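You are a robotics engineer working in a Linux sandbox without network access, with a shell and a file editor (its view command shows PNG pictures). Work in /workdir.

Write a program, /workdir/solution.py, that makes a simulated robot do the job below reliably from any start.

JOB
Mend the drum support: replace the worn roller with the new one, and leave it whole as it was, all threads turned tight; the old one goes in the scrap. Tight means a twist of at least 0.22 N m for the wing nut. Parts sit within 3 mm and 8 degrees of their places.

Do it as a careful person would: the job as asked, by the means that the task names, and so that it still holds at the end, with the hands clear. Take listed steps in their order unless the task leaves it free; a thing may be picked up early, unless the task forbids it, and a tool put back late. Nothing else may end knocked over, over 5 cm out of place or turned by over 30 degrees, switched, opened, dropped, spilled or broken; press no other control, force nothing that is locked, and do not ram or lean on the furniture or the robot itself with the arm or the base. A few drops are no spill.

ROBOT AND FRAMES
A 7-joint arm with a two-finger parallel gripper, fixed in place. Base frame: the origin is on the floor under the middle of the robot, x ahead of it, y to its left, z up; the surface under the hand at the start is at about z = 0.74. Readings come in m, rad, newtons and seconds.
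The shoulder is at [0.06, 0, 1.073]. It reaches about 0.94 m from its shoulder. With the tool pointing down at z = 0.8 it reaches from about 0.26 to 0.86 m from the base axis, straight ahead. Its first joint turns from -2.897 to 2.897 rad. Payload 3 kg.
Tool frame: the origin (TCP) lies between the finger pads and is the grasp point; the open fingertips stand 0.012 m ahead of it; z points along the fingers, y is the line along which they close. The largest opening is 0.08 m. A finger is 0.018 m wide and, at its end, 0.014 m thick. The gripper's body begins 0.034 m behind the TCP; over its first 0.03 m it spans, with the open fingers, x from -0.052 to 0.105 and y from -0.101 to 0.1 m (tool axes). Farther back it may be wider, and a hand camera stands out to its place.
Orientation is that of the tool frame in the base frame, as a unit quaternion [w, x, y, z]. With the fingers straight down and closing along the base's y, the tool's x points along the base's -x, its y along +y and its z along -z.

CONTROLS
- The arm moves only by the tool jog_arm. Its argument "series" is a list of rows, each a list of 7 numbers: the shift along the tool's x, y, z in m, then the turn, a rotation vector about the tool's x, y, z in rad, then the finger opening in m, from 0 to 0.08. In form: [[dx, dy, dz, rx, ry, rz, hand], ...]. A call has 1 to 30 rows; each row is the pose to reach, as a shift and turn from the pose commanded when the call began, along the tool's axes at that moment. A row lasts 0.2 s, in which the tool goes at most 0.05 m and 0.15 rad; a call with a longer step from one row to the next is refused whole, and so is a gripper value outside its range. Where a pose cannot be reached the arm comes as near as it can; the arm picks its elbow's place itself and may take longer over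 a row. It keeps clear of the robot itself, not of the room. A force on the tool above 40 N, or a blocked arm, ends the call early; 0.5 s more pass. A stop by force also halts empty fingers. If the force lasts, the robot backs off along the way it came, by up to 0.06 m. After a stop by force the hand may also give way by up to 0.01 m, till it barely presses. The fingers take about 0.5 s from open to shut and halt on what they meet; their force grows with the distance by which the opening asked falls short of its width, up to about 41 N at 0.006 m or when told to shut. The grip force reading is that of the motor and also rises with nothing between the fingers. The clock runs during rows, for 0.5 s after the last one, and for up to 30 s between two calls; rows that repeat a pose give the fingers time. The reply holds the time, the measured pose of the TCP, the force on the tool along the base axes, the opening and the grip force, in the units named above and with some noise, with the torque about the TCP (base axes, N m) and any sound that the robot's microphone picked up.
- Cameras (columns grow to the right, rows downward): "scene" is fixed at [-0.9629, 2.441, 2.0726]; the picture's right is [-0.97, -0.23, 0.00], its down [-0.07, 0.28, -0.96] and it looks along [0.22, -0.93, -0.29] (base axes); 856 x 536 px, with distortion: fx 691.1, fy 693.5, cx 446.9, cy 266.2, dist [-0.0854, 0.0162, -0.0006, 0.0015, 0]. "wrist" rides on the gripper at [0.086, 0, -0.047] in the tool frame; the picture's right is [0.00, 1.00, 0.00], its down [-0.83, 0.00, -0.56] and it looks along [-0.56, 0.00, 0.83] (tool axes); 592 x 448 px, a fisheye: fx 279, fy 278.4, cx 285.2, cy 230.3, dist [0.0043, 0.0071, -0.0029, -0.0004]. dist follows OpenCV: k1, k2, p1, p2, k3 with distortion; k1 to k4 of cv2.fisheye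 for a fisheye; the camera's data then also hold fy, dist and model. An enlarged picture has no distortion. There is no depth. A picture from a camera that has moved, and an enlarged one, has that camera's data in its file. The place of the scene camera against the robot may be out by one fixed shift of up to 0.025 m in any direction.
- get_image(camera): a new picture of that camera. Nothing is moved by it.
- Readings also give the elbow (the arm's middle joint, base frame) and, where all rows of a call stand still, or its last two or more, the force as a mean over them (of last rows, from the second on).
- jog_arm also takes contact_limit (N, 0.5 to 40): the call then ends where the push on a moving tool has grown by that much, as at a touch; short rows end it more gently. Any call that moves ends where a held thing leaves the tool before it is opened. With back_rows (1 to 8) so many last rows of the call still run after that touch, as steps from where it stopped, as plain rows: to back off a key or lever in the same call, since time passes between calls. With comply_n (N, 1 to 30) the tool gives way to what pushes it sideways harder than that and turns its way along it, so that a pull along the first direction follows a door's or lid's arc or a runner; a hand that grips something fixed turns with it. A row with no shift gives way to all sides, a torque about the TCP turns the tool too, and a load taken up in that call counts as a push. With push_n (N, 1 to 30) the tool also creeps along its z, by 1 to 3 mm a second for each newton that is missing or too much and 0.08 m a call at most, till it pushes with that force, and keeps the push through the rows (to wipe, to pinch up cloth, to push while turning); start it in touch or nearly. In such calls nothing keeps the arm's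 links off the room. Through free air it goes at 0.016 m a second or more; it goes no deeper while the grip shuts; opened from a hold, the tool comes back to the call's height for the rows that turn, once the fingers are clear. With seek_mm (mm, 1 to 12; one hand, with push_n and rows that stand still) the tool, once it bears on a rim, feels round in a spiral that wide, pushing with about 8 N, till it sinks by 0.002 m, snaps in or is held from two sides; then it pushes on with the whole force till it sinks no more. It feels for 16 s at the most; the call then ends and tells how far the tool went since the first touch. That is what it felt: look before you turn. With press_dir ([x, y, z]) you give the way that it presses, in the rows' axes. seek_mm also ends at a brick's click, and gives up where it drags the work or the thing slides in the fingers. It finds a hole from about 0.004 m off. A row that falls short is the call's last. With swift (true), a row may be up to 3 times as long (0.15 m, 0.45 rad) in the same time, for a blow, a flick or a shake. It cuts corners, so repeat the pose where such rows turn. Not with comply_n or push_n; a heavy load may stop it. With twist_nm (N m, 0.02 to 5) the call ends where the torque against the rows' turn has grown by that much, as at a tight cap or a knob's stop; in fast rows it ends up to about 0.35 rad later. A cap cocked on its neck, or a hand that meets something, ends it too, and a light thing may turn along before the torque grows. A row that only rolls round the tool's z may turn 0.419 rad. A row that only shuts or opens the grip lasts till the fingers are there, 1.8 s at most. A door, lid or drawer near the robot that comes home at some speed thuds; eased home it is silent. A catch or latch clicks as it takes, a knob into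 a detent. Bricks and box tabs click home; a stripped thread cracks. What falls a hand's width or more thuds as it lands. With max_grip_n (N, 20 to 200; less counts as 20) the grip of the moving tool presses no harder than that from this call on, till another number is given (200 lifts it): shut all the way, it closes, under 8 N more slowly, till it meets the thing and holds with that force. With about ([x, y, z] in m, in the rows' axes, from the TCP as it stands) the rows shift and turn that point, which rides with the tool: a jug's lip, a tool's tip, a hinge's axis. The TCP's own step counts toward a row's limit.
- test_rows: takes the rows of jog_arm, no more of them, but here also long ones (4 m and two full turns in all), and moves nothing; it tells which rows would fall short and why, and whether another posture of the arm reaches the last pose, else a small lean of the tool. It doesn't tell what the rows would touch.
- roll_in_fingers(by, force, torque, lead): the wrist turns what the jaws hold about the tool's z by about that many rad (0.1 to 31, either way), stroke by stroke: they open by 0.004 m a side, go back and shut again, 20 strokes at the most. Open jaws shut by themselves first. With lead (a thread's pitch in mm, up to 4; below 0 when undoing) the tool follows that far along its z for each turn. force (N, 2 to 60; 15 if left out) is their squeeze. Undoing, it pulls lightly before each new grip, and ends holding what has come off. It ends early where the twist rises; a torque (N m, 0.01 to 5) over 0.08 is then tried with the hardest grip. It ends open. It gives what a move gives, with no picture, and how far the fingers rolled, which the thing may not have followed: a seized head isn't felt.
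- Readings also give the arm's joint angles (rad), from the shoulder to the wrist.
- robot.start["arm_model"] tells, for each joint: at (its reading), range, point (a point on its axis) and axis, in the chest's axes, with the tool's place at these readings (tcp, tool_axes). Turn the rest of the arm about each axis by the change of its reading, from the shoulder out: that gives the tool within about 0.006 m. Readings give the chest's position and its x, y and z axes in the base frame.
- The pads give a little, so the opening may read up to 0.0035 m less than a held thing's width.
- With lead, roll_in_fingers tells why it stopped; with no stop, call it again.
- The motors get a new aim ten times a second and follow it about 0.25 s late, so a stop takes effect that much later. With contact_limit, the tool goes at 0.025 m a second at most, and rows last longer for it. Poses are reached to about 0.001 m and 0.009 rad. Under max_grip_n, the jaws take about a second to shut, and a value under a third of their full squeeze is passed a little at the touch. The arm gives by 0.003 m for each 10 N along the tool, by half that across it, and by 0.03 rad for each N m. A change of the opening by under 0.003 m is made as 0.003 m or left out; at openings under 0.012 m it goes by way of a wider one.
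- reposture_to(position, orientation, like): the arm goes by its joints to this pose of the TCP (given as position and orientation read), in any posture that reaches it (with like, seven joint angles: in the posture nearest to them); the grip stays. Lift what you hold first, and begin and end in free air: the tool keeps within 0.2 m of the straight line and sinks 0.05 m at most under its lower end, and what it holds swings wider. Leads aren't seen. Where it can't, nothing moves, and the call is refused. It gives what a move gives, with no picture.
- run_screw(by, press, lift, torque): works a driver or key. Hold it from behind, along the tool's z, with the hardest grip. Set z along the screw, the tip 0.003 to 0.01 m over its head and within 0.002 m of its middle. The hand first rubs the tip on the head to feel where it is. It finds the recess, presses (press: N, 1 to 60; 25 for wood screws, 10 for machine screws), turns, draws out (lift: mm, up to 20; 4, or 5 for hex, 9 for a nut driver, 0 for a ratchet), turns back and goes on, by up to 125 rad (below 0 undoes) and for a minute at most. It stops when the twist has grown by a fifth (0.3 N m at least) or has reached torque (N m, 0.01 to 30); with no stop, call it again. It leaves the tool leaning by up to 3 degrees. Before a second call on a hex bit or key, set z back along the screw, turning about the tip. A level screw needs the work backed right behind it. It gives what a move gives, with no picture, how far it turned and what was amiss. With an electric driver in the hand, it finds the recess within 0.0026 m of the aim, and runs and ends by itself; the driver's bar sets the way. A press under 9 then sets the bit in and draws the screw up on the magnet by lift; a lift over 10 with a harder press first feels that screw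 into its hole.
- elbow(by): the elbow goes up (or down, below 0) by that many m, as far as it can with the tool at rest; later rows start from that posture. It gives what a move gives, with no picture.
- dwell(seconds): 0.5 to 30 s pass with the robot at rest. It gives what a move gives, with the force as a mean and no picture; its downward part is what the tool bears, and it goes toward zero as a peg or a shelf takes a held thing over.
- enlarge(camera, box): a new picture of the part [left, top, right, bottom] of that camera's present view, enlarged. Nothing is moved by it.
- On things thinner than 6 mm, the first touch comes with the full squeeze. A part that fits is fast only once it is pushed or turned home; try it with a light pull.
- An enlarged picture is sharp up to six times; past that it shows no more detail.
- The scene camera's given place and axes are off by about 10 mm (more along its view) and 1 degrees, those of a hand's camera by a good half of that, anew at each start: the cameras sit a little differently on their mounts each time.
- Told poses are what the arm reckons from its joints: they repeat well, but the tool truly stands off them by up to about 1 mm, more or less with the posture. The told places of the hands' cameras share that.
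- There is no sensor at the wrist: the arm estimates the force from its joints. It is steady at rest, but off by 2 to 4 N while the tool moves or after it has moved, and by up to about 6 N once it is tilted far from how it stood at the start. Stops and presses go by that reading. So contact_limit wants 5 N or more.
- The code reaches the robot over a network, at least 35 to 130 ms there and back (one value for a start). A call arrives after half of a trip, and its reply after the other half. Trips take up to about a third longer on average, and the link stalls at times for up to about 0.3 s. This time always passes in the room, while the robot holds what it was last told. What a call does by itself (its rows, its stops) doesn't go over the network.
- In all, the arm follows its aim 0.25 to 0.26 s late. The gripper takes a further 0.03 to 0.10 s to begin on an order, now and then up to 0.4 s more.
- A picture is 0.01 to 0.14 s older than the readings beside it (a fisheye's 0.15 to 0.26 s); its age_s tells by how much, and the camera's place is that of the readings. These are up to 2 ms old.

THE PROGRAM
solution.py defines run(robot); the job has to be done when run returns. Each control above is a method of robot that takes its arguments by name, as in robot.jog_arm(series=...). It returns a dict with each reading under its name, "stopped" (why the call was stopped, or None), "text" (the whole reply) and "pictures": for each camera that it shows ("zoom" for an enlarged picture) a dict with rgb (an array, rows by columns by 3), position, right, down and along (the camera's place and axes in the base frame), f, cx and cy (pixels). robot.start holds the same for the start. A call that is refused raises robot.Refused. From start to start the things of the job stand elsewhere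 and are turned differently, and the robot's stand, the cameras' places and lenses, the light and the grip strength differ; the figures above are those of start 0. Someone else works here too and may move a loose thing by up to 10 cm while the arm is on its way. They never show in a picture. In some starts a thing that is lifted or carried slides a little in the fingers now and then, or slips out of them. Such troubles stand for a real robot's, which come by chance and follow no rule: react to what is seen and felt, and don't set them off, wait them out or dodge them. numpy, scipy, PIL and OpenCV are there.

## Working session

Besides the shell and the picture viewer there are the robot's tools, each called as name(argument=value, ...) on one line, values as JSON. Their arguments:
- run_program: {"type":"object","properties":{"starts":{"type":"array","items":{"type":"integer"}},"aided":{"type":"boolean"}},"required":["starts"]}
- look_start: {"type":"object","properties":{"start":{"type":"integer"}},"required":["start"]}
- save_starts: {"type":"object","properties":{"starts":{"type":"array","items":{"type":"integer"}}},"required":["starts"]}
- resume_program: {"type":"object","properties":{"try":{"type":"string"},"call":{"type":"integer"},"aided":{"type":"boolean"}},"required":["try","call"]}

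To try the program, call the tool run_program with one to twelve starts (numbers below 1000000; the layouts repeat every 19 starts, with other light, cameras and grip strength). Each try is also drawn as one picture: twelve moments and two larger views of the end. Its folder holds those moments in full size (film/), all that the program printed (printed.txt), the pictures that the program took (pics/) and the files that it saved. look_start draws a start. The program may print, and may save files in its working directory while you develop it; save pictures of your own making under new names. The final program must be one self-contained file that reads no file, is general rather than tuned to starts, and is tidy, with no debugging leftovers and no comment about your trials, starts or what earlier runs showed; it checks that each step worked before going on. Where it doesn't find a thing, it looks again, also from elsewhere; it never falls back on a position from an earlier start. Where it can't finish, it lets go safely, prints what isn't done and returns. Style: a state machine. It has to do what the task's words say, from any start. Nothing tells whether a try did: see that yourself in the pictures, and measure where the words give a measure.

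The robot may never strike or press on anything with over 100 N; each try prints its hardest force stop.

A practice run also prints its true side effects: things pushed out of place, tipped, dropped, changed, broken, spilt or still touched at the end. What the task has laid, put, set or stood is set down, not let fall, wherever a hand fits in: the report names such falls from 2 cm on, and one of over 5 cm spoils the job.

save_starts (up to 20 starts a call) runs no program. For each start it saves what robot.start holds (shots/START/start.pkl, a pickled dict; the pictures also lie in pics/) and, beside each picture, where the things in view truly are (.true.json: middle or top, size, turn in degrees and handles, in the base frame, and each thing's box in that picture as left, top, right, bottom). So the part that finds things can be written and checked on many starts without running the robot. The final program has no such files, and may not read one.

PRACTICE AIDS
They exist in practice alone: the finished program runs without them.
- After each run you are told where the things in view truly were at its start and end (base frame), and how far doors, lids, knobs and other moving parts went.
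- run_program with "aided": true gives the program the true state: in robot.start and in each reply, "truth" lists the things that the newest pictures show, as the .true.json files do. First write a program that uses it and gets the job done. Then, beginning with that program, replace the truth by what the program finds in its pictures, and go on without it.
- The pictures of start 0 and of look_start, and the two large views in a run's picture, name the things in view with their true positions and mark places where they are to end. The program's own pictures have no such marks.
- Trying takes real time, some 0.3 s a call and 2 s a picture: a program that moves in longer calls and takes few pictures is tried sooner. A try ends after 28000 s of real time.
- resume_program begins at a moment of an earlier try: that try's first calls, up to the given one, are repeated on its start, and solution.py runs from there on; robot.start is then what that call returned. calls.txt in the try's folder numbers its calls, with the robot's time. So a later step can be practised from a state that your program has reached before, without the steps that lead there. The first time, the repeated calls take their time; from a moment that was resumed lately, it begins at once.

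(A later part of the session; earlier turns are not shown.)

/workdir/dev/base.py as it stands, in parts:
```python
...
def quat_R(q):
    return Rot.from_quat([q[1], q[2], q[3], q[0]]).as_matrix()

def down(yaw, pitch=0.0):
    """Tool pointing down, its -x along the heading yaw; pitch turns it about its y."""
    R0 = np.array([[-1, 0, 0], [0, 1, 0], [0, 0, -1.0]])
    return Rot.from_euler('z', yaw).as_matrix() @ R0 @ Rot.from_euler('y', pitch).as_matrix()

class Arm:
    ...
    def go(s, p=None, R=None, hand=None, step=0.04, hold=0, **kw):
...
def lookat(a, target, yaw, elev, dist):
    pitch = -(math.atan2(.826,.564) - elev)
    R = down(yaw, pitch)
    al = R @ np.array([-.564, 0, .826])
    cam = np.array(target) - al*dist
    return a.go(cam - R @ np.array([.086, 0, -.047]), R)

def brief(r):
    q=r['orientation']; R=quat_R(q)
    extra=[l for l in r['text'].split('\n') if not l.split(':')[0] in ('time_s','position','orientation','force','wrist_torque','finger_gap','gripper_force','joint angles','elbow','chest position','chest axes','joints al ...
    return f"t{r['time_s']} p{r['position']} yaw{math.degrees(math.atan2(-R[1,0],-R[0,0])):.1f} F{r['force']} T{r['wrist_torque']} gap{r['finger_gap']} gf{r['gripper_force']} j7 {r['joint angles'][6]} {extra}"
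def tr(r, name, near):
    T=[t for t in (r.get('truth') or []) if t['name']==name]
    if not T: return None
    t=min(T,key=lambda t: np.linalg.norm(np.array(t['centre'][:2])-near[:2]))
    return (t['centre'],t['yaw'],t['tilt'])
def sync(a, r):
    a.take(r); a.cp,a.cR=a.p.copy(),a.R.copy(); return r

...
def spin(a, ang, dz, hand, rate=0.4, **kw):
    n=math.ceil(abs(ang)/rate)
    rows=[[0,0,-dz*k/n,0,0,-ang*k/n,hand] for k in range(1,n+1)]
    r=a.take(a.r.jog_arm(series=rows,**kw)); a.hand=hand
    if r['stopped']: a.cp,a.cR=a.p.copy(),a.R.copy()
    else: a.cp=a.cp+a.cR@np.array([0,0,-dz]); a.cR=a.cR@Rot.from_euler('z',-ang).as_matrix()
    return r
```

resume_program(try="006_start0", call=182, aided=true)

```text
start 0: the program ran to its end; ended at 322 s after 50 calls; force stops 0; side effects: dr plate is still touched; picture: runs/007_start0/film.png
truly, at the start (base frame, m): roller middle [0.66, 0.08, 0.764], turned -90.0 degrees; shaft brace middle [0.685, 0.08, 0.795], turned -90.0 degrees; roller middle [0.525, -0.098, 0.752], turned -125.0 degrees; shaft brace middle [0.685, -0.08, 0.795], turned -90.0 degrees; triangle clip middle [0.663, 0.08, 0.78], turned -90.0 degrees; wing nut middle [0.66, 0.08, 0.805], turned -90.0 degrees; triangle clip middle [0.663, -0.08, 0.78], turned -90.0 degrees; wing nut middle [0.66, -0.08, 0.805], turned -90.0 degrees; worn roller middle [0.66, -0.08, 0.764], turned -90.0 degrees; scrap top [0.66, 0.28, 0.744], turned -90.0 degrees; scrap tray middle [0.66, 0.28, 0.754], turned -90.0 degrees
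truly, at the end (base frame, m): roller middle [0.66, 0.08, 0.764], turned -90.0 degrees; shaft brace middle [0.685, 0.08, 0.795], turned -90.0 degrees; roller middle [0.66, -0.081, 0.764], turned -124.0 degrees; shaft brace middle [0.686, -0.08, 0.795], turned -90.0 degrees; triangle clip middle [0.663, 0.08, 0.78], turned -90.0 degrees; wing nut middle [0.66, 0.08, 0.805], turned -90.0 degrees; triangle clip middle [0.663, -0.08, 0.78], turned -90.0 degrees; wing nut middle [0.438, 0.077, 0.752], turned -79.0 degrees; worn roller middle [0.662, 0.28, 0.756], turned -90.0 degrees; scrap top [0.661, 0.28, 0.744], turned -90.0 degrees; leaflet middle [0.939, 0.037, 0.873], turned -101.0 degrees; scrap tray middle [0.661, 0.28, 0.754], turned -90.0 degrees
t269.3 p[0.6591, -0.0829, 0.7907] yaw-30.1 F[-2.3, 1.9, 8.0] T[-0.12, 0.29, 0.19] gap0.0308 gf40.4 j7 0.347 [] ([0.663, -0.08, 0.781], -90.0, 0)
t270.1 p[0.6591, -0.0829, 0.7906] yaw-30.1 F[-4.2, 2.1, 12.5] T[-0.15, 0.32, 0.2] gap0.0308 gf40.9 j7 0.346 [] ([0.663, -0.08, 0.781], -90.0, 0)
t271.0 p[0.6591, -0.0829, 0.7906] yaw-30.1 F[-6.2, 2.4, 16.6] T[-0.12, 0.34, 0.19] gap0.0308 gf40.6 j7 0.346 [] ([0.663, -0.08, 0.781], -90.0, 0)
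t271.8 p[0.6591, -0.0829, 0.7905] yaw-30.1 F[-8.4, 2.7, 20.9] T[-0.1, 0.37, 0.2] gap0.0308 gf40.8 j7 0.346 [] ([0.663, -0.08, 0.781], -90.0, 0)
t272.6 p[0.6587, -0.0829, 0.789] yaw-30.1 F[-10.6, 2.8, 24.1] T[-0.03, 0.3, 0.21] gap0.0308 gf41.1 j7 0.346 ['heard: snap'] ([0.663, -0.08, 0.78], -90.0, 0)
grip brace t282.5 p[0.52, 0.1198, 0.7529] yaw0.1 F[1.1, 0.7, -0.4] T[-0.12, 0.08, 0.13] gap0.0254 gf41.6 j7 0.356 ['mean force: [1.03, 0.45, -0.22]'] ([0.52, 0.12, 0.745], -90.0, 0)
t286.6 p[0.6843, -0.0797, 0.8254] yaw0.1 F[0.4, 0.3, -0.6] T[0.03, 0.04, 0.23] gap0.0254 gf40.6 j7 -0.11 [] ([0.685, -0.079, 0.818], -90.0, 0)
brace on t288.9 p[0.6853, -0.0798, 0.8028] yaw0.1 F[1.6, 0.4, 0.3] T[-0.1, 0.18, 0.13] gap0.0254 gf40.6 j7 -0.108 ["stopped in row 7: the force on the tool changed by as much as was asked; the commanded pose now lies on the row's line, as far along as the tool got"] ([0.686, -0.08, 0.795], -90.0, 0)
grip nut t297.2 p[0.4996, 0.0415, 0.7617] yaw90.0 F[1.0, 0.2, 0.1] T[0.05, 0.07, 0.13] gap0.0 gf29.0 j7 -1.237 ['mean force: [1.03, 0.13, 0.06]'] ([0.438, 0.077, 0.752], -79.0, 0)
t301.1 p[0.6597, -0.0799, 0.8334] yaw90.0 F[0.3, 0.2, 0.3] T[-0.09, 0.11, 0.15] gap0.0 gf29.0 j7 -1.576 [] ([0.66, 0.08, 0.805], -90.0, 0)
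nut on t303.2 p[0.6596, -0.0793, 0.8182] yaw90.0 F[1.5, 1.2, 0.0] T[-0.09, 0.2, 0.19] gap0.0 gf28.6 j7 -1.569 ["stopped in row 6: the force on the tool changed by as much as was asked; the commanded pose now lies on the row's line, as far along as the tool got"] ([0.66, 0.08, 0.805], -90.0, 0)
0 t307.1 p[0.6594, -0.08, 0.8183] yaw-90.6 F[0.9, 0.3, 4.7] T[0.05, 0.17, 0.06] gap0.0 gf28.7 j7 1.208 [] ([0.66, 0.08, 0.805], -90.0, 0)
1 t315.6 p[0.6592, -0.0798, 0.8184] yaw-90.3 F[-0.9, 0.7, 3.8] T[-0.12, -0.05, 0.05] gap0.0 gf28.2 j7 1.215 [] ([0.66, 0.08, 0.805], -90.0, 0)
2 t322.1 p[0.6608, -0.0796, 0.817] yaw53.7 F[1.4, 0.4, 0.8] T[0.03, 0.19, -0.11] gap0.0054 gf40.9 j7 -1.011 ['stopped in row 4: the torque grew by the amount asked; the commanded pose is now the measured one'] ([0.66, 0.08, 0.805], -90.0, 0)
```

```bash
cd /workdir/runs/007_start0; cut -c1-230 printed.txt | head -16; tail -1 calls.txt
```

```text
grip t248.0 p[0.5248, -0.0983, 0.7647] yaw0.1 F[-0.5, 0.8, 0.6] T[-0.08, -0.04, 0.11] gap0.0562 gf40.8 j7 -0.206 ['mean force: [-0.56, 0.86, 0.56]']
roller on t253.8 p[0.6598, -0.0803, 0.8126] yaw0.1 F[-0.9, 0.3, 2.1] T[-0.03, 0.04, 0.13] gap0.0562 gf40.6 j7 -0.124 ["stopped in row 8: the force on the tool changed by as much as was asked; the commanded pose now lies on the row
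grip clip t260.9 p[0.5003, -0.0303, 0.7531] yaw-30.1 F[2.0, 0.2, 1.2] T[-0.08, 0.13, 0.11] gap0.0308 gf41.2 j7 0.417 ['mean force: [2.04, 0.21, 1.24]'] ([0.504, -0.028, 0.744], -90.0, 0)
t264.6 p[0.6592, -0.0829, 0.8254] yaw-30.3 F[1.2, 0.4, 0.1] T[-0.1, 0.19, 0.11] gap0.0308 gf41.1 j7 0.353 [] ([0.663, -0.08, 0.816], -90.0, 0)
clip on t267.6 p[0.6591, -0.0829, 0.7908] yaw-30.1 F[1.4, 1.4, 0.3] T[-0.17, 0.26, 0.19] gap0.0308 gf41.3 j7 0.347 ["stopped in row 11: the force on the tool changed by as much as was asked; the commanded pose now lies on the row'
t268.5 p[0.6591, -0.0829, 0.7907] yaw-30.1 F[-0.3, 1.8, 4.0] T[-0.17, 0.26, 0.19] gap0.0308 gf40.7 j7 0.347 [] ([0.663, -0.08, 0.781], -90.0, 0)
t269.3 p[0.6591, -0.0829, 0.7907] yaw-30.1 F[-2.3, 1.9, 8.0] T[-0.12, 0.29, 0.19] gap0.0308 gf40.4 j7 0.347 [] ([0.663, -0.08, 0.781], -90.0, 0)
t270.1 p[0.6591, -0.0829, 0.7906] yaw-30.1 F[-4.2, 2.1, 12.5] T[-0.15, 0.32, 0.2] gap0.0308 gf40.9 j7 0.346 [] ([0.663, -0.08, 0.781], -90.0, 0)
t271.0 p[0.6591, -0.0829, 0.7906] yaw-30.1 F[-6.2, 2.4, 16.6] T[-0.12, 0.34, 0.19] gap0.0308 gf40.6 j7 0.346 [] ([0.663, -0.08, 0.781], -90.0, 0)
t271.8 p[0.6591, -0.0829, 0.7905] yaw-30.1 F[-8.4, 2.7, 20.9] T[-0.1, 0.37, 0.2] gap0.0308 gf40.8 j7 0.346 [] ([0.663, -0.08, 0.781], -90.0, 0)
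t272.6 p[0.6587, -0.0829, 0.789] yaw-30.1 F[-10.6, 2.8, 24.1] T[-0.03, 0.3, 0.21] gap0.0308 gf41.1 j7 0.346 ['heard: snap'] ([0.663, -0.08, 0.78], -90.0, 0)
grip brace t282.5 p[0.52, 0.1198, 0.7529] yaw0.1 F[1.1, 0.7, -0.4] T[-0.12, 0.08, 0.13] gap0.0254 gf41.6 j7 0.356 ['mean force: [1.03, 0.45, -0.22]'] ([0.52, 0.12, 0.745], -90.0, 0)
t286.6 p[0.6843, -0.0797, 0.8254] yaw0.1 F[0.4, 0.3, -0.6] T[0.03, 0.04, 0.23] gap0.0254 gf40.6 j7 -0.11 [] ([0.685, -0.079, 0.818], -90.0, 0)
brace on t288.9 p[0.6853, -0.0798, 0.8028] yaw0.1 F[1.6, 0.4, 0.3] T[-0.1, 0.18, 0.13] gap0.0254 gf40.6 j7 -0.108 ["stopped in row 7: the force on the tool changed by as much as was asked; the commanded pose now lies on the row's 
grip nut t297.2 p[0.4996, 0.0415, 0.7617] yaw90.0 F[1.0, 0.2, 0.1] T[0.05, 0.07, 0.13] gap0.0 gf29.0 j7 -1.237 ['mean force: [1.03, 0.13, 0.06]'] ([0.438, 0.077, 0.752], -79.0, 0)
t301.1 p[0.6597, -0.0799, 0.8334] yaw90.0 F[0.3, 0.2, 0.3] T[-0.09, 0.11, 0.15] gap0.0 gf29.0 j7 -1.576 [] ([0.66, 0.08, 0.805], -90.0, 0)
232 322.1 s jog_arm
```

```bash
cd /workdir; sed -n '205,220p' runs/007_start0/calls.txt | tr '\n' ';'; cat dev/base.py > solution.py; cat >> solution.py <<'EOF'

def run(robot):
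    a = Arm(robot); a.hand=0.04
    c=np.array([0.66,-0.08,0.805])
    pn=np.array([0.438,0.077,0.7615])
    a.go(a.p+[0,0,0.02]);
    r=a.go(pn+[0,0,0.1],down(math.radians(101)),hand=0.04); print(tr(r,'wing nut',pn)); a.go(pn,step=0.02)
    r=a.go(hand=0.0,hold=2); print('grip nut',brief(r),tr(r,'wing nut',pn))
    a.go(pn+[0,0,0.09]); pn=np.array([0.66,-0.08,0.8145])
    a.go(pn+[0,0,0.04],down(math.pi/2)); r=a.go(pn+[0,0,0.02]); print(brief(r),tr(r,'wing nut',pn))
    r=a.go(pn,contact_limit=6,step=0.004); print('nut on',brief(r),tr(r,'wing nut',c))
    r=a.go(a.cp-[0,0,0.002]); print('push',brief(r),tr(r,'wing nut',c))
    for k in range(14):
        r=spin(a,-math.pi,-0.0005,0.0,rate=0.2,twist_nm=0.3); print(k,brief(r), tr(r,'wing nut',c))
        if r['stopped']: break
        a.go(hand=0.05); spin(a,math.pi,0,0.05); a.go(hand=0)
    for k in range(25):
        r=spin(a,-0.05,0,0.0); print(k,brief(r)[5:], tr(r,'wing nut',c))
EOF
```

```text
205 273.5 s jog_arm;206 274.5 s jog_arm;207 276.5 s jog_arm;208 278.6 s jog_arm;209 281.1 s jog_arm;210 282.5 s jog_arm;211 283.7 s jog_arm;212 285.7 s jog_arm;213 286.6 s jog_arm;214 288.9 s jog_arm;215 289.9 s jog_arm;216 291.1 s jog_arm;217 294.1 s jog_arm;218 295.8 s jog_arm;219 297.2 s jog_arm;220 298.5 s jog_arm;
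```

resume_program(try="007_start0", call=217, aided=true)

```text
start 0: the program ran to its end; ended at 437 s after 83 calls; force stops 0; side effects: dr nut b is still touched; picture: runs/008_start0/film.png
truly, at the start (base frame, m): roller middle [0.66, 0.08, 0.764], turned -90.0 degrees; shaft brace middle [0.685, 0.08, 0.795], turned -90.0 degrees; roller middle [0.525, -0.098, 0.752], turned -125.0 degrees; shaft brace middle [0.685, -0.08, 0.795], turned -90.0 degrees; triangle clip middle [0.663, 0.08, 0.78], turned -90.0 degrees; wing nut middle [0.66, 0.08, 0.805], turned -90.0 degrees; triangle clip middle [0.663, -0.08, 0.78], turned -90.0 degrees; wing nut middle [0.66, -0.08, 0.805], turned -90.0 degrees; worn roller middle [0.66, -0.08, 0.764], turned -90.0 degrees; scrap top [0.66, 0.28, 0.744], turned -90.0 degrees; scrap tray middle [0.66, 0.28, 0.754], turned -90.0 degrees
truly, at the end (base frame, m): roller middle [0.66, 0.08, 0.764], turned -90.0 degrees; shaft brace middle [0.685, 0.08, 0.795], turned -90.0 degrees; roller middle [0.66, -0.081, 0.764], turned -124.0 degrees; shaft brace middle [0.686, -0.08, 0.795], turned -91.0 degrees; triangle clip middle [0.663, 0.08, 0.78], turned -90.0 degrees; wing nut middle [0.66, 0.08, 0.805], turned -90.0 degrees; triangle clip middle [0.663, -0.08, 0.78], turned -90.0 degrees; wing nut middle [0.66, -0.08, 0.805], turned -152.0 degrees; worn roller middle [0.662, 0.28, 0.756], turned -90.0 degrees; scrap top [0.661, 0.28, 0.744], turned -90.0 degrees; leaflet middle [0.939, 0.037, 0.873], turned -101.0 degrees; scrap tray middle [0.661, 0.28, 0.754], turned -90.0 degrees
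0.05, -0.01, 0.61] gap0.0113 gf40.7 j7 -0.853 [] ([0.66, -0.08, 0.805], -110.0, 0)
8 9 p[0.6597, -0.0808, 0.8134] yaw41.8 F[0.9, -0.6, 0.3] T[0.07, 0.07, 0.6] gap0.0116 gf41.1 j7 -0.806 [] ([0.66, -0.08, 0.805], -113.0, 0)
9 8 p[0.6598, -0.0808, 0.8134] yaw39.2 F[-0.1, -0.7, 0.8] T[0.14, 0.08, 0.6] gap0.0116 gf41.6 j7 -0.766 [] ([0.66, -0.08, 0.805], -115.0, 0)
10 6 p[0.6597, -0.0808, 0.8134] yaw36.4 F[1.5, 0.9, 0.9] T[-0.13, 0.12, 0.63] gap0.0116 gf41.0 j7 -0.724 [] ([0.66, -0.08, 0.805], -118.0, 0)
11 4 p[0.6597, -0.0808, 0.8134] yaw33.5 F[1.2, 0.0, 0.2] T[-0.21, 0.2, 0.75] gap0.0116 gf41.2 j7 -0.681 [] ([0.66, -0.08, 0.805], -120.0, 0)
12 2 p[0.6597, -0.0808, 0.8135] yaw30.9 F[-0.3, -1.2, -0.6] T[-0.06, 0.04, 0.82] gap0.0116 gf40.3 j7 -0.639 [] ([0.66, -0.08, 0.805], -123.0, 0)
13 3 p[0.6597, -0.0807, 0.8135] yaw28.0 F[0.3, 0.2, -0.2] T[0.08, 0.01, 0.92] gap0.0119 gf41.1 j7 -0.595 [] ([0.66, -0.08, 0.805], -125.0, 0)
14 1 p[0.6597, -0.0807, 0.8135] yaw25.2 F[0.2, -0.4, 0.5] T[-0.03, 0.25, 0.85] gap0.0119 gf40.8 j7 -0.553 [] ([0.66, -0.08, 0.805], -128.0, 0)
15 9 p[0.6597, -0.0807, 0.8135] yaw22.3 F[0.0, -0.4, 0.9] T[-0.22, 0.21, 0.88] gap0.0119 gf41.2 j7 -0.508 [] ([0.66, -0.08, 0.805], -131.0, 0)
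16 8 p[0.6597, -0.0807, 0.8135] yaw19.6 F[-0.1, -0.2, 0.9] T[-0.29, 0.19, 0.98] gap0.0119 gf41.5 j7 -0.468 [] ([0.66, -0.08, 0.805], -133.0, 0)
17 6 p[0.6598, -0.0807, 0.8135] yaw16.9 F[0.1, -0.4, 0.3] T[0.08, -0.05, 1.0] gap0.0119 gf40.9 j7 -0.426 [] ([0.66, -0.08, 0.805], -136.0, 0)
18 4 p[0.6598, -0.0807, 0.8135] yaw14.0 F[1.8, -1.5, -1.0] T[0.27, -0.15, 1.15] gap0.0122 gf40.5 j7 -0.38 [] ([0.66, -0.08, 0.805], -138.0, 0)
19 2 p[0.6598, -0.0807, 0.8135] yaw11.3 F[-1.9, -0.5, 1.8] T[-0.29, 0.1, 0.93] gap0.0122 gf40.8 j7 -0.34 [] ([0.66, -0.08, 0.805], -141.0, 0)
20 1 p[0.6598, -0.0806, 0.8135] yaw8.4 F[-0.7, 0.0, 2.4] T[-0.29, 0.14, 1.13] gap0.0124 gf41.0 j7 -0.295 [] ([0.66, -0.08, 0.805], -143.0, 0)
21 9 p[0.6598, -0.0806, 0.8135] yaw5.7 F[-2.7, -0.6, 3.1] T[0.08, -0.05, 1.11] gap0.0124 gf40.5 j7 -0.251 [] ([0.66, -0.08, 0.805], -146.0, 0)
22 8 p[0.6598, -0.0806, 0.8135] yaw2.7 F[1.3, -0.4, 0.7] T[-0.22, 0.3, 1.13] gap0.0127 gf41.1 j7 -0.208 [] ([0.66, -0.08, 0.805], -148.0, 0)
23 6 p[0.6598, -0.0806, 0.8135] yaw0.1 F[1.6, -1.1, 1.1] T[-0.02, 0.29, 1.23] gap0.0127 gf40.9 j7 -0.166 [] ([0.66, -0.08, 0.805], -150.0, 0)
24 4 p[0.6598, -0.0806, 0.8135] yaw-2.7 F[1.9, 0.3, 1.0] T[-0.07, 0.07, 1.34] gap0.0132 gf41.6 j7 -0.12 [] ([0.66, -0.08, 0.805], -152.0, 0)
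```

```bash
cd /workdir/runs/008_start0; cut -c1-200 printed.txt | head -26; tail -1 calls.txt
```

```text
([0.438, 0.077, 0.752], -79.0, 0)
grip nut t299.1 p[0.4384, 0.0767, 0.7614] yaw100.6 F[0.6, 1.0, -0.9] T[0.0, -0.01, 0.03] gap0.0111 gf41.0 j7 -1.25 ['mean force: [0.55, 0.97, -0.86]'] ([0.438, 0.077, 0.752], -79.0, 0)
t303.2 p[0.6598, -0.0809, 0.8347] yaw89.6 F[0.7, 1.1, 0.9] T[-0.24, 0.04, 0.18] gap0.0111 gf40.4 j7 -1.567 [] ([0.66, -0.08, 0.825], -90.0, 0)
nut on t305.0 p[0.66, -0.0808, 0.8207] yaw89.6 F[0.5, -0.1, 1.6] T[-0.02, 0.12, 0.07] gap0.0108 gf41.1 j7 -1.562 ["stopped in row 6: the force on the tool changed by as much as was asked; the commande
push t305.8 p[0.66, -0.0808, 0.8207] yaw89.6 F[-1.2, 0.3, 5.4] T[-0.03, 0.17, 0.06] gap0.0108 gf41.0 j7 -1.562 [] ([0.66, -0.08, 0.811], -90.0, 0)
0 t311.7 p[0.66, -0.0807, 0.8202] yaw-90.1 F[-1.6, 1.2, 4.5] T[-0.04, 0.17, 0.12] gap0.0108 gf40.3 j7 1.21 [] ([0.66, -0.08, 0.81], 90.0, 0)
1 t321.5 p[0.6599, -0.0803, 0.8181] yaw-90.4 F[-1.5, 3.1, 0.4] T[-0.06, 0.01, 0.08] gap0.0113 gf41.2 j7 1.218 [] ([0.66, -0.08, 0.81], -90.0, 0)
2 t329.8 p[0.6597, -0.0808, 0.8175] yaw-90.4 F[-0.4, 0.6, 0.3] T[-0.08, 0.01, 0.09] gap0.0113 gf40.7 j7 1.208 [] ([0.66, -0.08, 0.809], 91.0, 0)
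3 t340.2 p[0.6597, -0.0807, 0.8173] yaw-90.3 F[1.6, -0.4, -0.1] T[0.03, 0.18, 0.14] gap0.0111 gf41.3 j7 1.216 [] ([0.66, -0.08, 0.809], -89.0, 0)
4 t350.0 p[0.66, -0.0807, 0.8165] yaw-90.3 F[0.7, 0.6, 0.3] T[0.01, 0.15, 0.13] gap0.0113 gf40.8 j7 1.208 [] ([0.66, -0.08, 0.808], 91.0, 0)
5 t358.1 p[0.6598, -0.0807, 0.8164] yaw-90.4 F[-0.3, -1.0, 0.6] T[-0.03, -0.01, 0.15] gap0.0111 gf41.0 j7 1.218 [] ([0.66, -0.08, 0.808], -89.0, 0)
6 t367.1 p[0.6599, -0.0802, 0.8157] yaw-90.5 F[0.2, 4.2, 0.2] T[0.03, 0.17, 0.12] gap0.0113 gf40.9 j7 1.21 [] ([0.66, -0.08, 0.807], 91.0, 0)
7 t376.0 p[0.6599, -0.0805, 0.8152] yaw-90.4 F[1.3, -0.5, 0.9] T[0.15, 0.04, 0.11] gap0.0113 gf40.3 j7 1.218 [] ([0.66, -0.08, 0.807], -89.0, 0)
8 t384.4 p[0.66, -0.0806, 0.815] yaw-90.3 F[0.0, 0.6, 0.7] T[0.01, 0.05, 0.15] gap0.0113 gf41.2 j7 1.206 [] ([0.66, -0.08, 0.806], 91.0, 0)
9 t393.7 p[0.6598, -0.0805, 0.8144] yaw-90.3 F[0.6, 0.1, 1.2] T[-0.09, 0.1, 0.16] gap0.0111 gf41.1 j7 1.216 [] ([0.66, -0.08, 0.806], -89.0, 0)
10 t401.8 p[0.66, -0.0807, 0.8137] yaw-90.5 F[1.0, 1.2, 0.7] T[0.0, 0.11, 0.15] gap0.0113 gf40.7 j7 1.204 [] ([0.66, -0.08, 0.805], 91.0, 0)
11 t410.5 p[0.66, -0.0811, 0.8135] yaw-90.5 F[-0.3, -0.6, 1.4] T[-0.09, 0.08, 0.15] gap0.0111 gf40.9 j7 1.208 [] ([0.66, -0.08, 0.805], -79.0, 0)
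12 t416.4 p[0.6596, -0.0812, 0.8132] yaw66.4 F[0.8, -1.1, 0.8] T[-0.1, 0.14, 0.05] gap0.0111 gf40.8 j7 -1.182 ['stopped in row 4: the torque grew by the amount asked; the commanded pose is now the mea
0 2 p[0.6596, -0.0812, 0.8133] yaw64.2 F[0.9, 1.1, 0.2] T[-0.22, 0.09, 0.19] gap0.0111 gf41.2 j7 -1.148 [] ([0.66, -0.08, 0.805], -98.0, 0)
1 0 p[0.6596, -0.0811, 0.8134] yaw61.1 F[0.3, -0.2, 1.0] T[0.03, 0.06, 0.22] gap0.0111 gf41.0 j7 -1.101 [] ([0.66, -0.08, 0.805], -98.0, 0)
2 8 p[0.6597, -0.081, 0.8134] yaw58.6 F[1.5, 0.1, 0.0] T[0.03, 0.24, 0.49] gap0.0111 gf41.4 j7 -1.063 [] ([0.66, -0.08, 0.805], -98.0, 0)
3 7 p[0.6598, -0.0809, 0.8134] yaw56.1 F[0.4, 0.3, 1.2] T[0.12, 0.22, 0.37] gap0.0113 gf40.9 j7 -1.026 [] ([0.66, -0.08, 0.805], -100.0, 0)
4 5 p[0.6598, -0.0809, 0.8134] yaw53.3 F[0.7, -0.1, 0.3] T[0.22, 0.1, 0.52] gap0.0113 gf41.3 j7 -0.984 [] ([0.66, -0.08, 0.805], -102.0, 0)
5 4 p[0.6597, -0.0809, 0.8134] yaw50.2 F[0.2, -0.8, 0.0] T[0.11, 0.09, 0.55] gap0.0113 gf40.8 j7 -0.935 [] ([0.66, -0.08, 0.805], -105.0, 0)
6 2 p[0.6598, -0.0809, 0.8134] yaw47.5 F[0.5, -0.3, 0.4] T[0.06, 0.08, 0.53] gap0.0113 gf41.0 j7 -0.895 [] ([0.66, -0.08, 0.805], -107.0, 0)
7 1 p[0.6598, -0.0809, 0.8134] yaw44.8 F[0.5, 0.8, 0.2] T[0.05, -0.01, 0.61] gap0.0113 gf40.7 j7 -0.853 [] ([0.66, -0.08, 0.805], -110.0, 0)
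300 437.4 s jog_arm
```

```bash
cd /workdir; cat > dev/aided.py <<'EOF'
class Log:
    def __init__(s, robot): s.r=robot; s.start=robot.start; s.Refused=robot.Refused; s.T={}; s.held=None; s.rel=None; s.n=0; s.upd(robot.start)
    def upd(s, rep):
        s.truth=rep.get('truth') or []
    def __getattr__(s, name):
        def f(**kw):
            rep=getattr(s.r,name)(**kw); s.n+=1; s.upd(rep)
            if 'heard' in rep['text'] or (rep['stopped'] and 'changed by as much' not in rep['stopped'] and 'torque grew' not in rep['stopped']): print('  !',s.n,brief(rep))
            if s.held and 'position' in rep:
                p=np.array(rep['position']); R=quat_R(rep['orientation']); t=s.get(s.held,p)
                if t:
                    rel=R.T@(np.array(t['centre'])-p)*1000
                    if s.rel is None or np.abs(rel-s.rel[0]).max()>1.6 or abs(t['tilt']-s.rel[1])>1:
                        print('   inhand',s.n,s.held,rel.round(1),'tilt',t['tilt'],'yaw',t['yaw'],'z',p[2],'gap',rep['finger_gap']); s.rel=(rel,t['tilt'])
            return rep
        return f
    def get(s,name,near):
        T=[t for t in s.truth if t['name']==name]
        return min(T,key=lambda t: np.linalg.norm(np.array(t['centre'][:2])-near[:2])) if T else None

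def Z(z): return np.array([0,0,z])
def run(robot):
    L=Log(robot); a=Arm(L); cnt=[0]
    def pic(name,box=None):
        cnt[0]+=1; return a.pic(f'{cnt[0]:02d}_{name}',box)
    def zoom(name,pt,half):
        P=L.start['pictures']['wrist']; R0=quat_R(L.start['orientation'])
        Rc=R0.T@np.array([P['right'],P['down'],P['along']]).T; tc=R0.T@(P['position']-np.array(L.start['position']))
        q=Rc.T@(a.R.T@(np.array(pt)-a.p)-tc); th=math.atan2(math.hypot(q[0],q[1]),q[2]); c=np.array([P['cx'],P['cy']])+P['f']*th*q[:2]/math.hypot(q[0],q[1])
        h=max(50,P['f']*half/np.linalg.norm(q))
        return pic(name,[int(max(0,c[0]-h)),int(max(0,c[1]-h)),int(min(592,c[0]+h)),int(min(448,c[1]+h))])
    H=math.radians(22)
    a.go([0.55*math.cos(H),0.55*math.sin(H),1.08],down(H,-0.3)); pic('over')
    w=L.get('worn roller',a.p); S=np.array([*w['centre'][:2],0]); Y=math.radians(w['yaw']+90)
    u=np.array([math.cos(Y),math.sin(Y),0]); v=np.array([-u[1],u[0],0])
    lookat(a,S+0.08*v-0.03*u+Z(.76),Y,math.radians(80),0.33); pic('mid'); zoom('midz',S+0.08*v+Z(.76),0.17)
    new=[t for t in L.truth if t['name']=='roller' and t['centre'][2]<0.76][0]; N=np.array(new['centre'])
    tray=np.array(L.get('scrap tray',S)['centre']) if L.get('scrap tray',S) else S+0.36*v
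    for k,(dy,el) in enumerate([(0,85),(-80,70),(0,50),(80,70)]):
        lookat(a,S+0.015*u+Z(.79),Y+math.radians(dy),math.radians(el),0.18); zoom(f'cal{k}',S+0.015*u+Z(.79),0.06)
    spots=[S+uu*u+vv*v for uu in(-0.13,-0.2) for vv in (0.0,0.09,-0.09,0.18,-0.18)]
    spots=[s for s in spots if np.linalg.norm(s[:2]-N[:2])>0.09][:3]
    def grab(name):
        r=a.go(hand=0.0); L.held=name; L.rel=None; return r['finger_gap']>0.004
    def let(h): L.held=None; a.go(hand=h)
    def setdown(name,spot,zgrip,h):
        a.go([a.cp[0],a.cp[1],zgrip+0.075]); zoom('held',a.p+Z(-0.008),0.045)
        a.go(spot+Z(zgrip+0.075)); a.go(spot+Z(zgrip+0.01))
        if a.last['finger_gap']<0.004: print('LOST',name); L.held=None; a.go(spot+Z(0.95),hand=0.08); pic('lost'); print(L.truth); return False
        r=a.go(spot+Z(zgrip-0.008),contact_limit=6,step=0.004); let(h); a.go(spot+Z(0.87)); print('down',name,r['position'],tr(a.last,name,spot)); return True
    # nut
    a.go(S+Z(0.88),down(Y-math.pi/2),hand=0.05); a.go(S+Z(0.8145),step=0.02)
    for k in range(16):
        a.go(hand=0.0); r=spin(a,math.pi,0.0005,0.0)
        if k>=10:
            p0=a.cp.copy(); z0=a.p[2]; a.go(p0+Z(0.004))
            if a.p[2]-z0>0.0025: break
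            a.go(p0)
        a.go(hand=0.05); spin(a,-math.pi,0,0.05)
    print('nut strokes',k+1); L.held='wing nut'; L.rel=None
    if not setdown('wing nut',spots[0],0.7615,0.04): return
    a.go(S+0.025*u+Z(0.87),down(Y),hand=0.045); zoom('brace_on',S+0.025*u+Z(.793),0.05); a.go(S+0.025*u+Z(0.8025),step=0.02); grab('shaft brace')
    if not setdown('shaft brace',spots[1],0.7525,0.045): return
    yc=Y-math.radians(30); d=np.array([-math.sin(yc),math.cos(yc),0]); C=S-0.003*d
    a.go(C+Z(0.87),down(yc),hand=0.045); zoom('clip_on',S+0.015*u+Z(.785),0.05); a.go(C+Z(0.790),step=0.02); grab('triangle clip'); a.go(a.cp+Z(0.02),step=0.002)
    if not setdown('triangle clip',spots[2],0.754,0.045): return
    a.go(S+Z(0.87),down(Y),hand=0.076); zoom('worn_on',S+0.015*u+Z(.785),0.05); a.go(S+Z(0.777),step=0.02); grab('worn roller')
    a.go(S+Z(0.85),step=0.02); zoom('held',a.p+Z(-0.008),0.045); a.go(S+Z(0.87)); a.go(S+0.33*v+Z(0.87)); pic('tray')
    t=L.get('scrap tray',S); T=np.array([*t['centre'][:2],0]); print('tray moved',T-tray)
    if not setdown('worn roller',T,0.769,0.076): return
    def fetch(name,near,z,h,yawf,off=0):
        near=np.array([*near[:2],0])
        a.go([a.cp[0],a.cp[1],0.9]); lookat(a,near+Z(.75),Y,math.radians(80),0.22); pic('find')
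        t=L.get(name,near); P=np.array([*t['centre'][:2],0]); print('fetch',name,'moved',(P-near).round(3),t['yaw'],t['tilt'])
        lookat(a,P+Z(.75),Y,math.radians(80),0.17); zoom('fine',P+Z(.75),0.05)
        for k in range(3):
            t=L.get(name,P); P=np.array([*t['centre'][:2],0]); y,o=yawf(math.radians(t['yaw']+90))
            a.go(P+o+Z(0.86),down(y),hand=h); a.go(P+o+Z(z+0.035)); zoom('hover',P+Z(.75),0.05)
            t2=L.get(name,P)
            if np.linalg.norm(np.array(t2['centre'][:2])-P[:2])<0.002: break
            print('   moved at hover',t2); a.go(P+o+Z(0.86))
        a.go(P+o+Z(z),step=0.02); ok=grab(name); a.go(P+o+Z(z+0.085))
        if not ok: print('MISSED',name,L.get(name,P))
        return ok
    def insert(name,P,y,z0,z1,push):
        a.go(P+Z(z0+0.015),down(y)); a.go(P+Z(z0)); zoom('ins',a.p+Z(-0.015),0.05)
        if a.last['finger_gap']<0.004: print('LOST',name); L.held=None; a.go(P+Z(0.95),hand=0.08); pic('lost'); print(L.truth); return False
        r=a.go(P+Z(z1-0.004),contact_limit=6,step=0.004); print('touch',name,round(a.p[2]-z1,4),(a.p-P)[:2].round(4),tr(r,name,P))
        for k in range(3):
            if a.p[2]-z1<0.002: break
            r=sync(a,L.jog_arm(series=[[0,0,0,0,0,0,0]]*10,push_n=10,seek_mm=3)); print('seek',round(a.p[2]-z1,4),brief(r),tr(r,name,P))
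        return True
    yr=Y
    if np.dot(N-S,u)>0.03: yr=Y+math.radians(60)
    if not fetch('roller',N,0.765,0.078,lambda y:(yr,0)): return
    if not insert('roller',S,Y,0.838,0.777,10): return
    let(0.076); a.go(S+Z(0.87))
    def cy(y):
        d=np.array([-math.sin(y-math.radians(30)),math.cos(y-math.radians(30)),0]); return y-math.radians(30), -0.003*d-0.003*np.array([math.cos(y),math.sin(y),0])
    if not fetch('triangle clip',spots[2],0.754,0.045,cy): return
    if not insert('triangle clip',C,yc,0.826,0.7915,10): return
    r=sync(a,L.jog_arm(series=[[0,0,0,0,0,0,0]]*12,push_n=28)); print('press',brief(r),tr(r,'triangle clip',S))
    a.go(a.p+Z(0.0)); print(brief(a.last)); let(0.045); a.go(S+Z(0.87))
    if not fetch('shaft brace',spots[1],0.7535,0.045,lambda y:(y,0)): return
    if not insert('shaft brace',S+0.025*u,Y,0.826,0.8035,10): return
    let(0.045); a.go(S+Z(0.87))
    if not fetch('wing nut',spots[0],0.7615,0.04,lambda y:((y-Y)%math.pi+Y if (y-Y)%math.pi<0 else Y+((y-Y+math.pi/2)%math.pi),0)): return
    if not insert('wing nut',S,Y+math.radians(60),0.835,0.8205,6): return
    a.go(a.cp-Z(0.002)); L.held=None
    for k in range(15):
        r=spin(a,-math.pi,-0.0005,0.0,rate=0.3,twist_nm=0.3)
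        if r['stopped']: break
        a.go(hand=0.05); spin(a,math.pi,0,0.05); a.go(hand=0)
    print('tight',k,brief(r),tr(r,'wing nut',S))
    a.go(hand=0.05); a.go(S+Z(0.9)); zoom('end',S+0.015*u+Z(.785),0.06)
EOF
cat dev/base.py dev/aided.py > solution.py
```

```text
(no output)
```

run_program(starts=[1,3,6], aided=true)

```text
start 1: the program ran to its end; ended at 119 s after 81 calls; force stops 0; side effects: none; picture: runs/009_start1/film.png
truly, at the start (base frame, m): roller middle [0.66, 0.03, 0.764], turned -90.0 degrees; shaft brace middle [0.685, 0.03, 0.795], turned -90.0 degrees; roller middle [0.651, -0.339, 0.752], turned -74.0 degrees; shaft brace middle [0.685, -0.13, 0.795], turned -90.0 degrees; triangle clip middle [0.663, 0.03, 0.78], turned -90.0 degrees; wing nut middle [0.66, 0.03, 0.805], turned -90.0 degrees; triangle clip middle [0.663, -0.13, 0.78], turned -90.0 degrees; wing nut middle [0.66, -0.13, 0.805], turned -90.0 degrees; worn roller middle [0.66, -0.13, 0.764], turned -90.0 degrees; scrap top [0.66, 0.23, 0.744], turned -90.0 degrees
truly, at the end (base frame, m): roller middle [0.66, 0.03, 0.764], turned -90.0 degrees; shaft brace middle [0.685, 0.03, 0.795], turned -90.0 degrees; roller middle [0.651, -0.339, 0.752], turned -74.0 degrees; shaft brace middle [0.595, -0.019, 0.754], turned -82.0 degrees; triangle clip middle [0.663, 0.03, 0.78], turned -90.0 degrees; wing nut middle [0.66, 0.03, 0.805], turned -90.0 degrees; triangle clip middle [0.663, -0.13, 0.78], turned -90.0 degrees; wing nut middle [0.53, -0.13, 0.752], turned -89.0 degrees; worn roller middle [0.66, -0.13, 0.764], turned -90.0 degrees; scrap top [0.66, 0.23, 0.744], turned -90.0 degrees; scrap tray middle [0.66, 0.23, 0.754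], turned -90.0 degrees; leaflet middle [0.961, -0.115, 0.873], turned -87.0 degrees
nut strokes 12
   inhand 65 wing nut [-0.7  0.2 10. ] tilt 0 yaw -89.0 z 0.837 gap 0.011
down wing nut [0.5301, -0.1301, 0.7613] ([0.53, -0.13, 0.752], -89.0, 0)
   inhand 76 shaft brace [-0.3  0.6  8.4] tilt 1 yaw -90.0 z 0.8274 gap 0.0255
  ! 78 t116.0 p[0.5807, -0.0701, 0.8275] yaw0.1 F[1.7, -0.2, -0.1] T[0.13, 0.03, 0.19] gap0.0 gf26.1 j7 -0.227 ['stopped in row 4: the held thing left the tool; the commanded pose is now the measured one']
   inhand 78 shaft brace [-14.   51.4  73.4] tilt 13 yaw -82.0 z 0.8275 gap 0.0
   inhand 79 shaft brace [-65.   20.7   8.7] tilt 13 yaw -82.0 z 0.7624 gap 0.0
LOST shaft brace
[{'name': 'roller', 'centre': [0.66, 0.03, 0.764], 'size': [0.058, 0.058, 0.024], 'yaw': -90.0, 'tilt': 0, 'foot_top_z': [0.752, 0.776]}, {'name': 'shaft brace', 'centre': [0.685, 0.03, 0.795], 'size': [0.026, 0.078, 0.01], 'yaw': -90.0, 'tilt': 0, 'foot_top_z': [0.79, 0.8]}, {'name': 'roller', 'centre': [0.651, -0.339, 0.752], 'size': [0.058, 0.058, 0.024], 'yaw': -74.0, 'tilt': 0, 'foot_top_z': [0.74, 0.764]}, {'name': 'shaft brace', 'centre': [0.595, -0.019, 0.754], 'size': [0.026, 0.078, 0.01], 'yaw': -82.0, 'tilt': 13, 'foot_top_z': [0.74, 0.768]}, {'name': 'triangle clip', 'centre': [0.663, 0.03, 0.78], 'size': [0.037, 0.032, 0.008], 'yaw': -90.0, 'tilt': 0, 'foot_top_z': [0.776, 0.784]}, {'name': 'wing nut', 'centre': [0.66, 0.03, 0.805], 'size': [0.036, 0.014, 0.024], 'yaw': -90.0, 'tilt': 0, 'foot_top_z': [0.793, 0.817]}, {'name': 'triangle clip', 'centre': [0.663, -0.13, 0.78], 'size': [0.037, 0.032, 0.008], 'yaw': -90.0, 'tilt': 0, 'foot_top_z': [0.776, 0.784]}, {'name': 'wing nut', 'centre': [0.53, -0.13, 0.752], 'size': [0.036, 0.014, 0.024], 'yaw': -89.0, 'tilt':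 0, 'foot_top_z': [0.74, 0.764]}, {'name': 'worn roller', 'centre': [0.66, -0.13, 0.764], 'size': [0.058, 0.058, 0.024], 'yaw': -90.0, 'tilt': 0, 'foot_top_z': [0.752, 0.776]}, {'name': 'scrap', 'top': [0.66, 0.23, 0.744], 'size': [0.12, 0.12], 'yaw': -90.0}, {'name': 'scrap tray', 'centre': [0.66, 0.23, 0.754], 'size': [0.13, 0.13, 0.028], 'yaw': -90.0, 'tilt': 0, 'foot_top_z': [0.74, 0.768]}, {'name': 'leaflet', 'centre': [0.961, -0.115, 0.873], 'size': [0.42, 0.193, 0.265], 'yaw': -87.0, 'tilt': 0, 'foot_top_z': [0.74, 1.005]}]

start 3: the program ran to its end; ended at 96 s after 64 calls; force stops 0; side effects: none; picture: runs/009_start3/film.png
truly, at the start (base frame, m): roller middle [0.41, 0.594, 0.764], turned -45.0 degrees; shaft brace middle [0.428, 0.612, 0.795], turned -45.0 degrees; roller middle [0.675, 0.437, 0.752], turned -168.0 degrees; shaft brace middle [0.541, 0.499, 0.795], turned -45.0 degrees; triangle clip middle [0.412, 0.596, 0.78], turned -45.0 degrees; wing nut middle [0.41, 0.594, 0.805], turned -45.0 degrees; triangle clip middle [0.525, 0.483, 0.78], turned -45.0 degrees; wing nut middle [0.523, 0.481, 0.805], turned -45.0 degrees; worn roller middle [0.523, 0.481, 0.764], turned -45.0 degrees; scrap top [0.269, 0.735, 0.744], turned -45.0 degrees
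truly, at the end (base frame, m): roller middle [0.41, 0.594, 0.764], turned -45.0 degrees; shaft brace middle [0.428, 0.612, 0.795], turned -45.0 degrees; roller middle [0.675, 0.437, 0.752], turned -168.0 degrees; shaft brace middle [0.541, 0.499, 0.795], turned -45.0 degrees; triangle clip middle [0.412, 0.596, 0.78], turned -45.0 degrees; wing nut middle [0.41, 0.594, 0.805], turned -45.0 degrees; triangle clip middle [0.525, 0.483, 0.78], turned -45.0 degrees; wing nut middle [0.523, 0.481, 0.805], turned -45.0 degrees; worn roller middle [0.523, 0.481, 0.764], turned -45.0 degrees; scrap top [0.269, 0.735, 0.744], turned -45.0 degrees; scrap tray middle [0.269, 0.735, 0.754], turned -45.0 degrees
nut strokes 11
   inhand 59 wing nut [ 21.4 -20.8  62.5] tilt 0 yaw -45.0 z 0.8669 gap 0.0
   inhand 61 wing nut [  21.4 -150.9   62.8] tilt 0 yaw -45.0 z 0.8637 gap 0.0
   inhand 62 wing nut [  21.8 -150.5   -2.5] tilt 0 yaw -45.0 z 0.7991 gap 0.0
LOST wing nut
[{'name': 'roller', 'centre': [0.41, 0.594, 0.764], 'size': [0.058, 0.058, 0.024], 'yaw': -45.0, 'tilt': 0, 'foot_top_z': [0.752, 0.776]}, {'name': 'shaft brace', 'centre': [0.428, 0.612, 0.795], 'size': [0.026, 0.078, 0.01], 'yaw': -45.0, 'tilt': 0, 'foot_top_z': [0.79, 0.8]}, {'name': 'roller', 'centre': [0.675, 0.437, 0.752], 'size': [0.058, 0.058, 0.024], 'yaw': -168.0, 'tilt': 0, 'foot_top_z': [0.74, 0.764]}, {'name': 'shaft brace', 'centre': [0.541, 0.499, 0.795], 'size': [0.026, 0.078, 0.01], 'yaw': -45.0, 'tilt': 0, 'foot_top_z': [0.79, 0.8]}, {'name': 'triangle clip', 'centre': [0.412, 0.596, 0.78], 'size': [0.037, 0.032, 0.008], 'yaw': -45.0, 'tilt': 0, 'foot_top_z': [0.776, 0.784]}, {'name': 'wing nut', 'centre': [0.41, 0.594, 0.805], 'size': [0.036, 0.014, 0.024], 'yaw': -45.0, 'tilt': 0, 'foot_top_z':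 [0.793, 0.817]}, {'name': 'triangle clip', 'centre': [0.525, 0.483, 0.78], 'size': [0.037, 0.032, 0.008], 'yaw': -45.0, 'tilt': 0, 'foot_top_z': [0.776, 0.784]}, {'name': 'wing nut', 'centre': [0.523, 0.481, 0.805], 'size': [0.036, 0.014, 0.024], 'yaw': -45.0, 'tilt': 0, 'foot_top_z': [0.793, 0.817]}, {'name': 'worn roller', 'centre': [0.523, 0.481, 0.764], 'size': [0.058, 0.058, 0.024], 'yaw': -45.0, 'tilt': 0, 'foot_top_z': [0.752, 0.776]}, {'name': 'scrap', 'top': [0.269, 0.735, 0.744], 'size': [0.12, 0.12], 'yaw': -45.0}, {'name': 'scrap tray', 'centre': [0.269, 0.735, 0.754], 'size': [0.13, 0.13, 0.028], 'yaw': -45.0, 'tilt': 0, 'foot_top_z': [0.74, 0.768]}]

start 6: the program ran to its end; ended at 245 s after 189 calls; force stops 1, the hardest at 56 N; side effects: none; picture: runs/009_start6/film.png
truly, at the start (base frame, m): roller middle [0.66, 0.13, 0.764], turned -90.0 degrees; shaft brace middle [0.685, 0.13, 0.795], turned -90.0 degrees; roller middle [0.494, -0.162, 0.752], turned -90.0 degrees; shaft brace middle [0.685, -0.03, 0.795], turned -90.0 degrees; triangle clip middle [0.663, 0.13, 0.78], turned -90.0 degrees; wing nut middle [0.66, 0.13, 0.805], turned -90.0 degrees; triangle clip middle [0.663, -0.03, 0.78], turned -90.0 degrees; wing nut middle [0.66, -0.03, 0.805], turned -90.0 degrees; worn roller middle [0.66, -0.03, 0.764], turned -90.0 degrees; scrap top [0.66, 0.33, 0.744], turned -90.0 degrees; scrap tray middle [0.66, 0.33, 0.754], turned -90.0 degrees
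truly, at the end (base frame, m): roller middle [0.66, 0.13, 0.764], turned -90.0 degrees; shaft brace middle [0.685, 0.13, 0.795], turned -90.0 degrees; roller middle [0.66, -0.031, 0.764], turned -90.0 degrees; shaft brace middle [0.685, -0.031, 0.795], turned -90.0 degrees; triangle clip middle [0.663, 0.13, 0.78], turned -90.0 degrees; wing nut middle [0.66, 0.13, 0.805], turned -90.0 degrees; triangle clip middle [0.663, -0.03, 0.78], turned -90.0 degrees; wing nut middle [0.66, -0.03, 0.81], turned 24.0 degrees; worn roller middle [0.66, 0.33, 0.756], turned -90.0 degrees; scrap top [0.661, 0.33, 0.744], turned -90.0 degrees; leaflet middle [0.99, 0.075, 0.873], turned -85.0 degrees; scrap tray middle [0.661, 0.33, 0.754], turned -90.0 degrees
he commanded pose is now the measured one'] ([0.66, -0.03, 0.764], -90.0, 0)
fetch triangle clip moved [0.003 0.001 0.   ] -90.0 0
   inhand 139 triangle clip [-3.2  3.2  9.6] tilt 0 yaw -90.0 z 0.8386 gap 0.0306
touch triangle clip 0.0106 [0.0003 0.0004] ([0.663, -0.031, 0.793], -90.0, 1)
  ! 144 t192.4 p[0.6587, -0.0318, 0.7909] yaw-29.9 F[0.9, -1.0, 0.8] T[0.06, 0.21, 0.21] gap0.0306 gf28.3 j7 0.422 ['mean force: [-0.41, -0.23, 5.43]', 'the tool went since the first touch: [-0.0003, 0.0002, -0.0113]', 'stopped in row 10: it sank and bears again, or is held from two sides; the commanded pose is now the measured one']
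seek -0.0006 t192.4 p[0.6587, -0.0318, 0.7909] yaw-29.9 F[0.9, -1.0, 0.8] T[0.06, 0.21, 0.21] gap0.0306 gf28.3 j7 0.422 ['mean force: [-0.41, -0.23, 5.43]', 'the tool went since the first touch: [-0.0003, 0.0002, -0.0113]', 'stopped in row 10: it sank and bears again, or is held from two sides; the commanded pose is now the measured one'] ([0.663, -0.031, 0.782], -90.0, 1)
  ! 145 t195.4 p[0.6583, -0.0314, 0.7898] yaw-29.8 F[-10.2, 0.6, 28.0] T[-0.03, 0.46, 0.2] gap0.0306 gf27.8 j7 0.422 ['mean force: [-9.35, 0.42, 25.29]', 'heard: snap']
press t195.4 p[0.6583, -0.0314, 0.7898] yaw-29.8 F[-10.2, 0.6, 28.0] T[-0.03, 0.46, 0.2] gap0.0306 gf27.8 j7 0.422 ['mean force: [-9.35, 0.42, 25.29]', 'heard: snap'] ([0.663, -0.03, 0.78], -90.0, 1)
t196.2 p[0.6583, -0.0314, 0.7898] yaw-29.8 F[-10.3, 0.5, 28.1] T[-0.02, 0.46, 0.2] gap0.0306 gf27.8 j7 0.422 ['mean force: [-10.29, 0.58, 28.04]']
fetch shaft brace moved [0. 0. 0.] -90.0 0
  ! 157 t206.7 p[0.5305, 0.0597, 0.7526] yaw-0.0 F[-0.3, -0.4, 0.6] T[0.02, 0.13, 0.21] gap0.0446 gf0.1 j7 0.141 ['stops so far: 1, the hardest at 56 N', 'stopped in row 2: the force on the tool passed its limit at 56 N (the readings are from after the stop); the commanded pose is now the measured one']
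   inhand 159 shaft brace [ 0.2 -1.   7.8] tilt 0 yaw -90.0 z 0.8378 gap 0.0255
touch shaft brace -0.0012 [0.0006 0.0001] ([0.685, -0.031, 0.795], -90.0, 0)
fetch wing nut moved [0. 0. 0.] -90.0 0
   inhand 176 wing nut [0.2 0.1 9.4] tilt 0 yaw -90.0 z 0.8464 gap 0.011
touch wing nut 0.0002 [-0.0004  0.0001] ([0.66, -0.03, 0.811], -120.0, 0)
tight 1 t242.3 p[0.6594, -0.0299, 0.8183] yaw23.3 F[1.0, -0.6, -0.4] T[0.27, 0.33, 0.02] gap0.0115 gf27.9 j7 -0.459 ['stops so far: 1, the hardest at 56 N', 'stopped in row 3: the torque grew by the amount asked; the commanded pose is now the measured one'] ([0.66, -0.03, 0.81], 24.0, 0)
```

```bash
cd /workdir/runs; ls
```

```text
002_start0
003_start0
004_start0
005_start0
006_start0
007_start0
008_start0
009_start1
009_start3
009_start6
```

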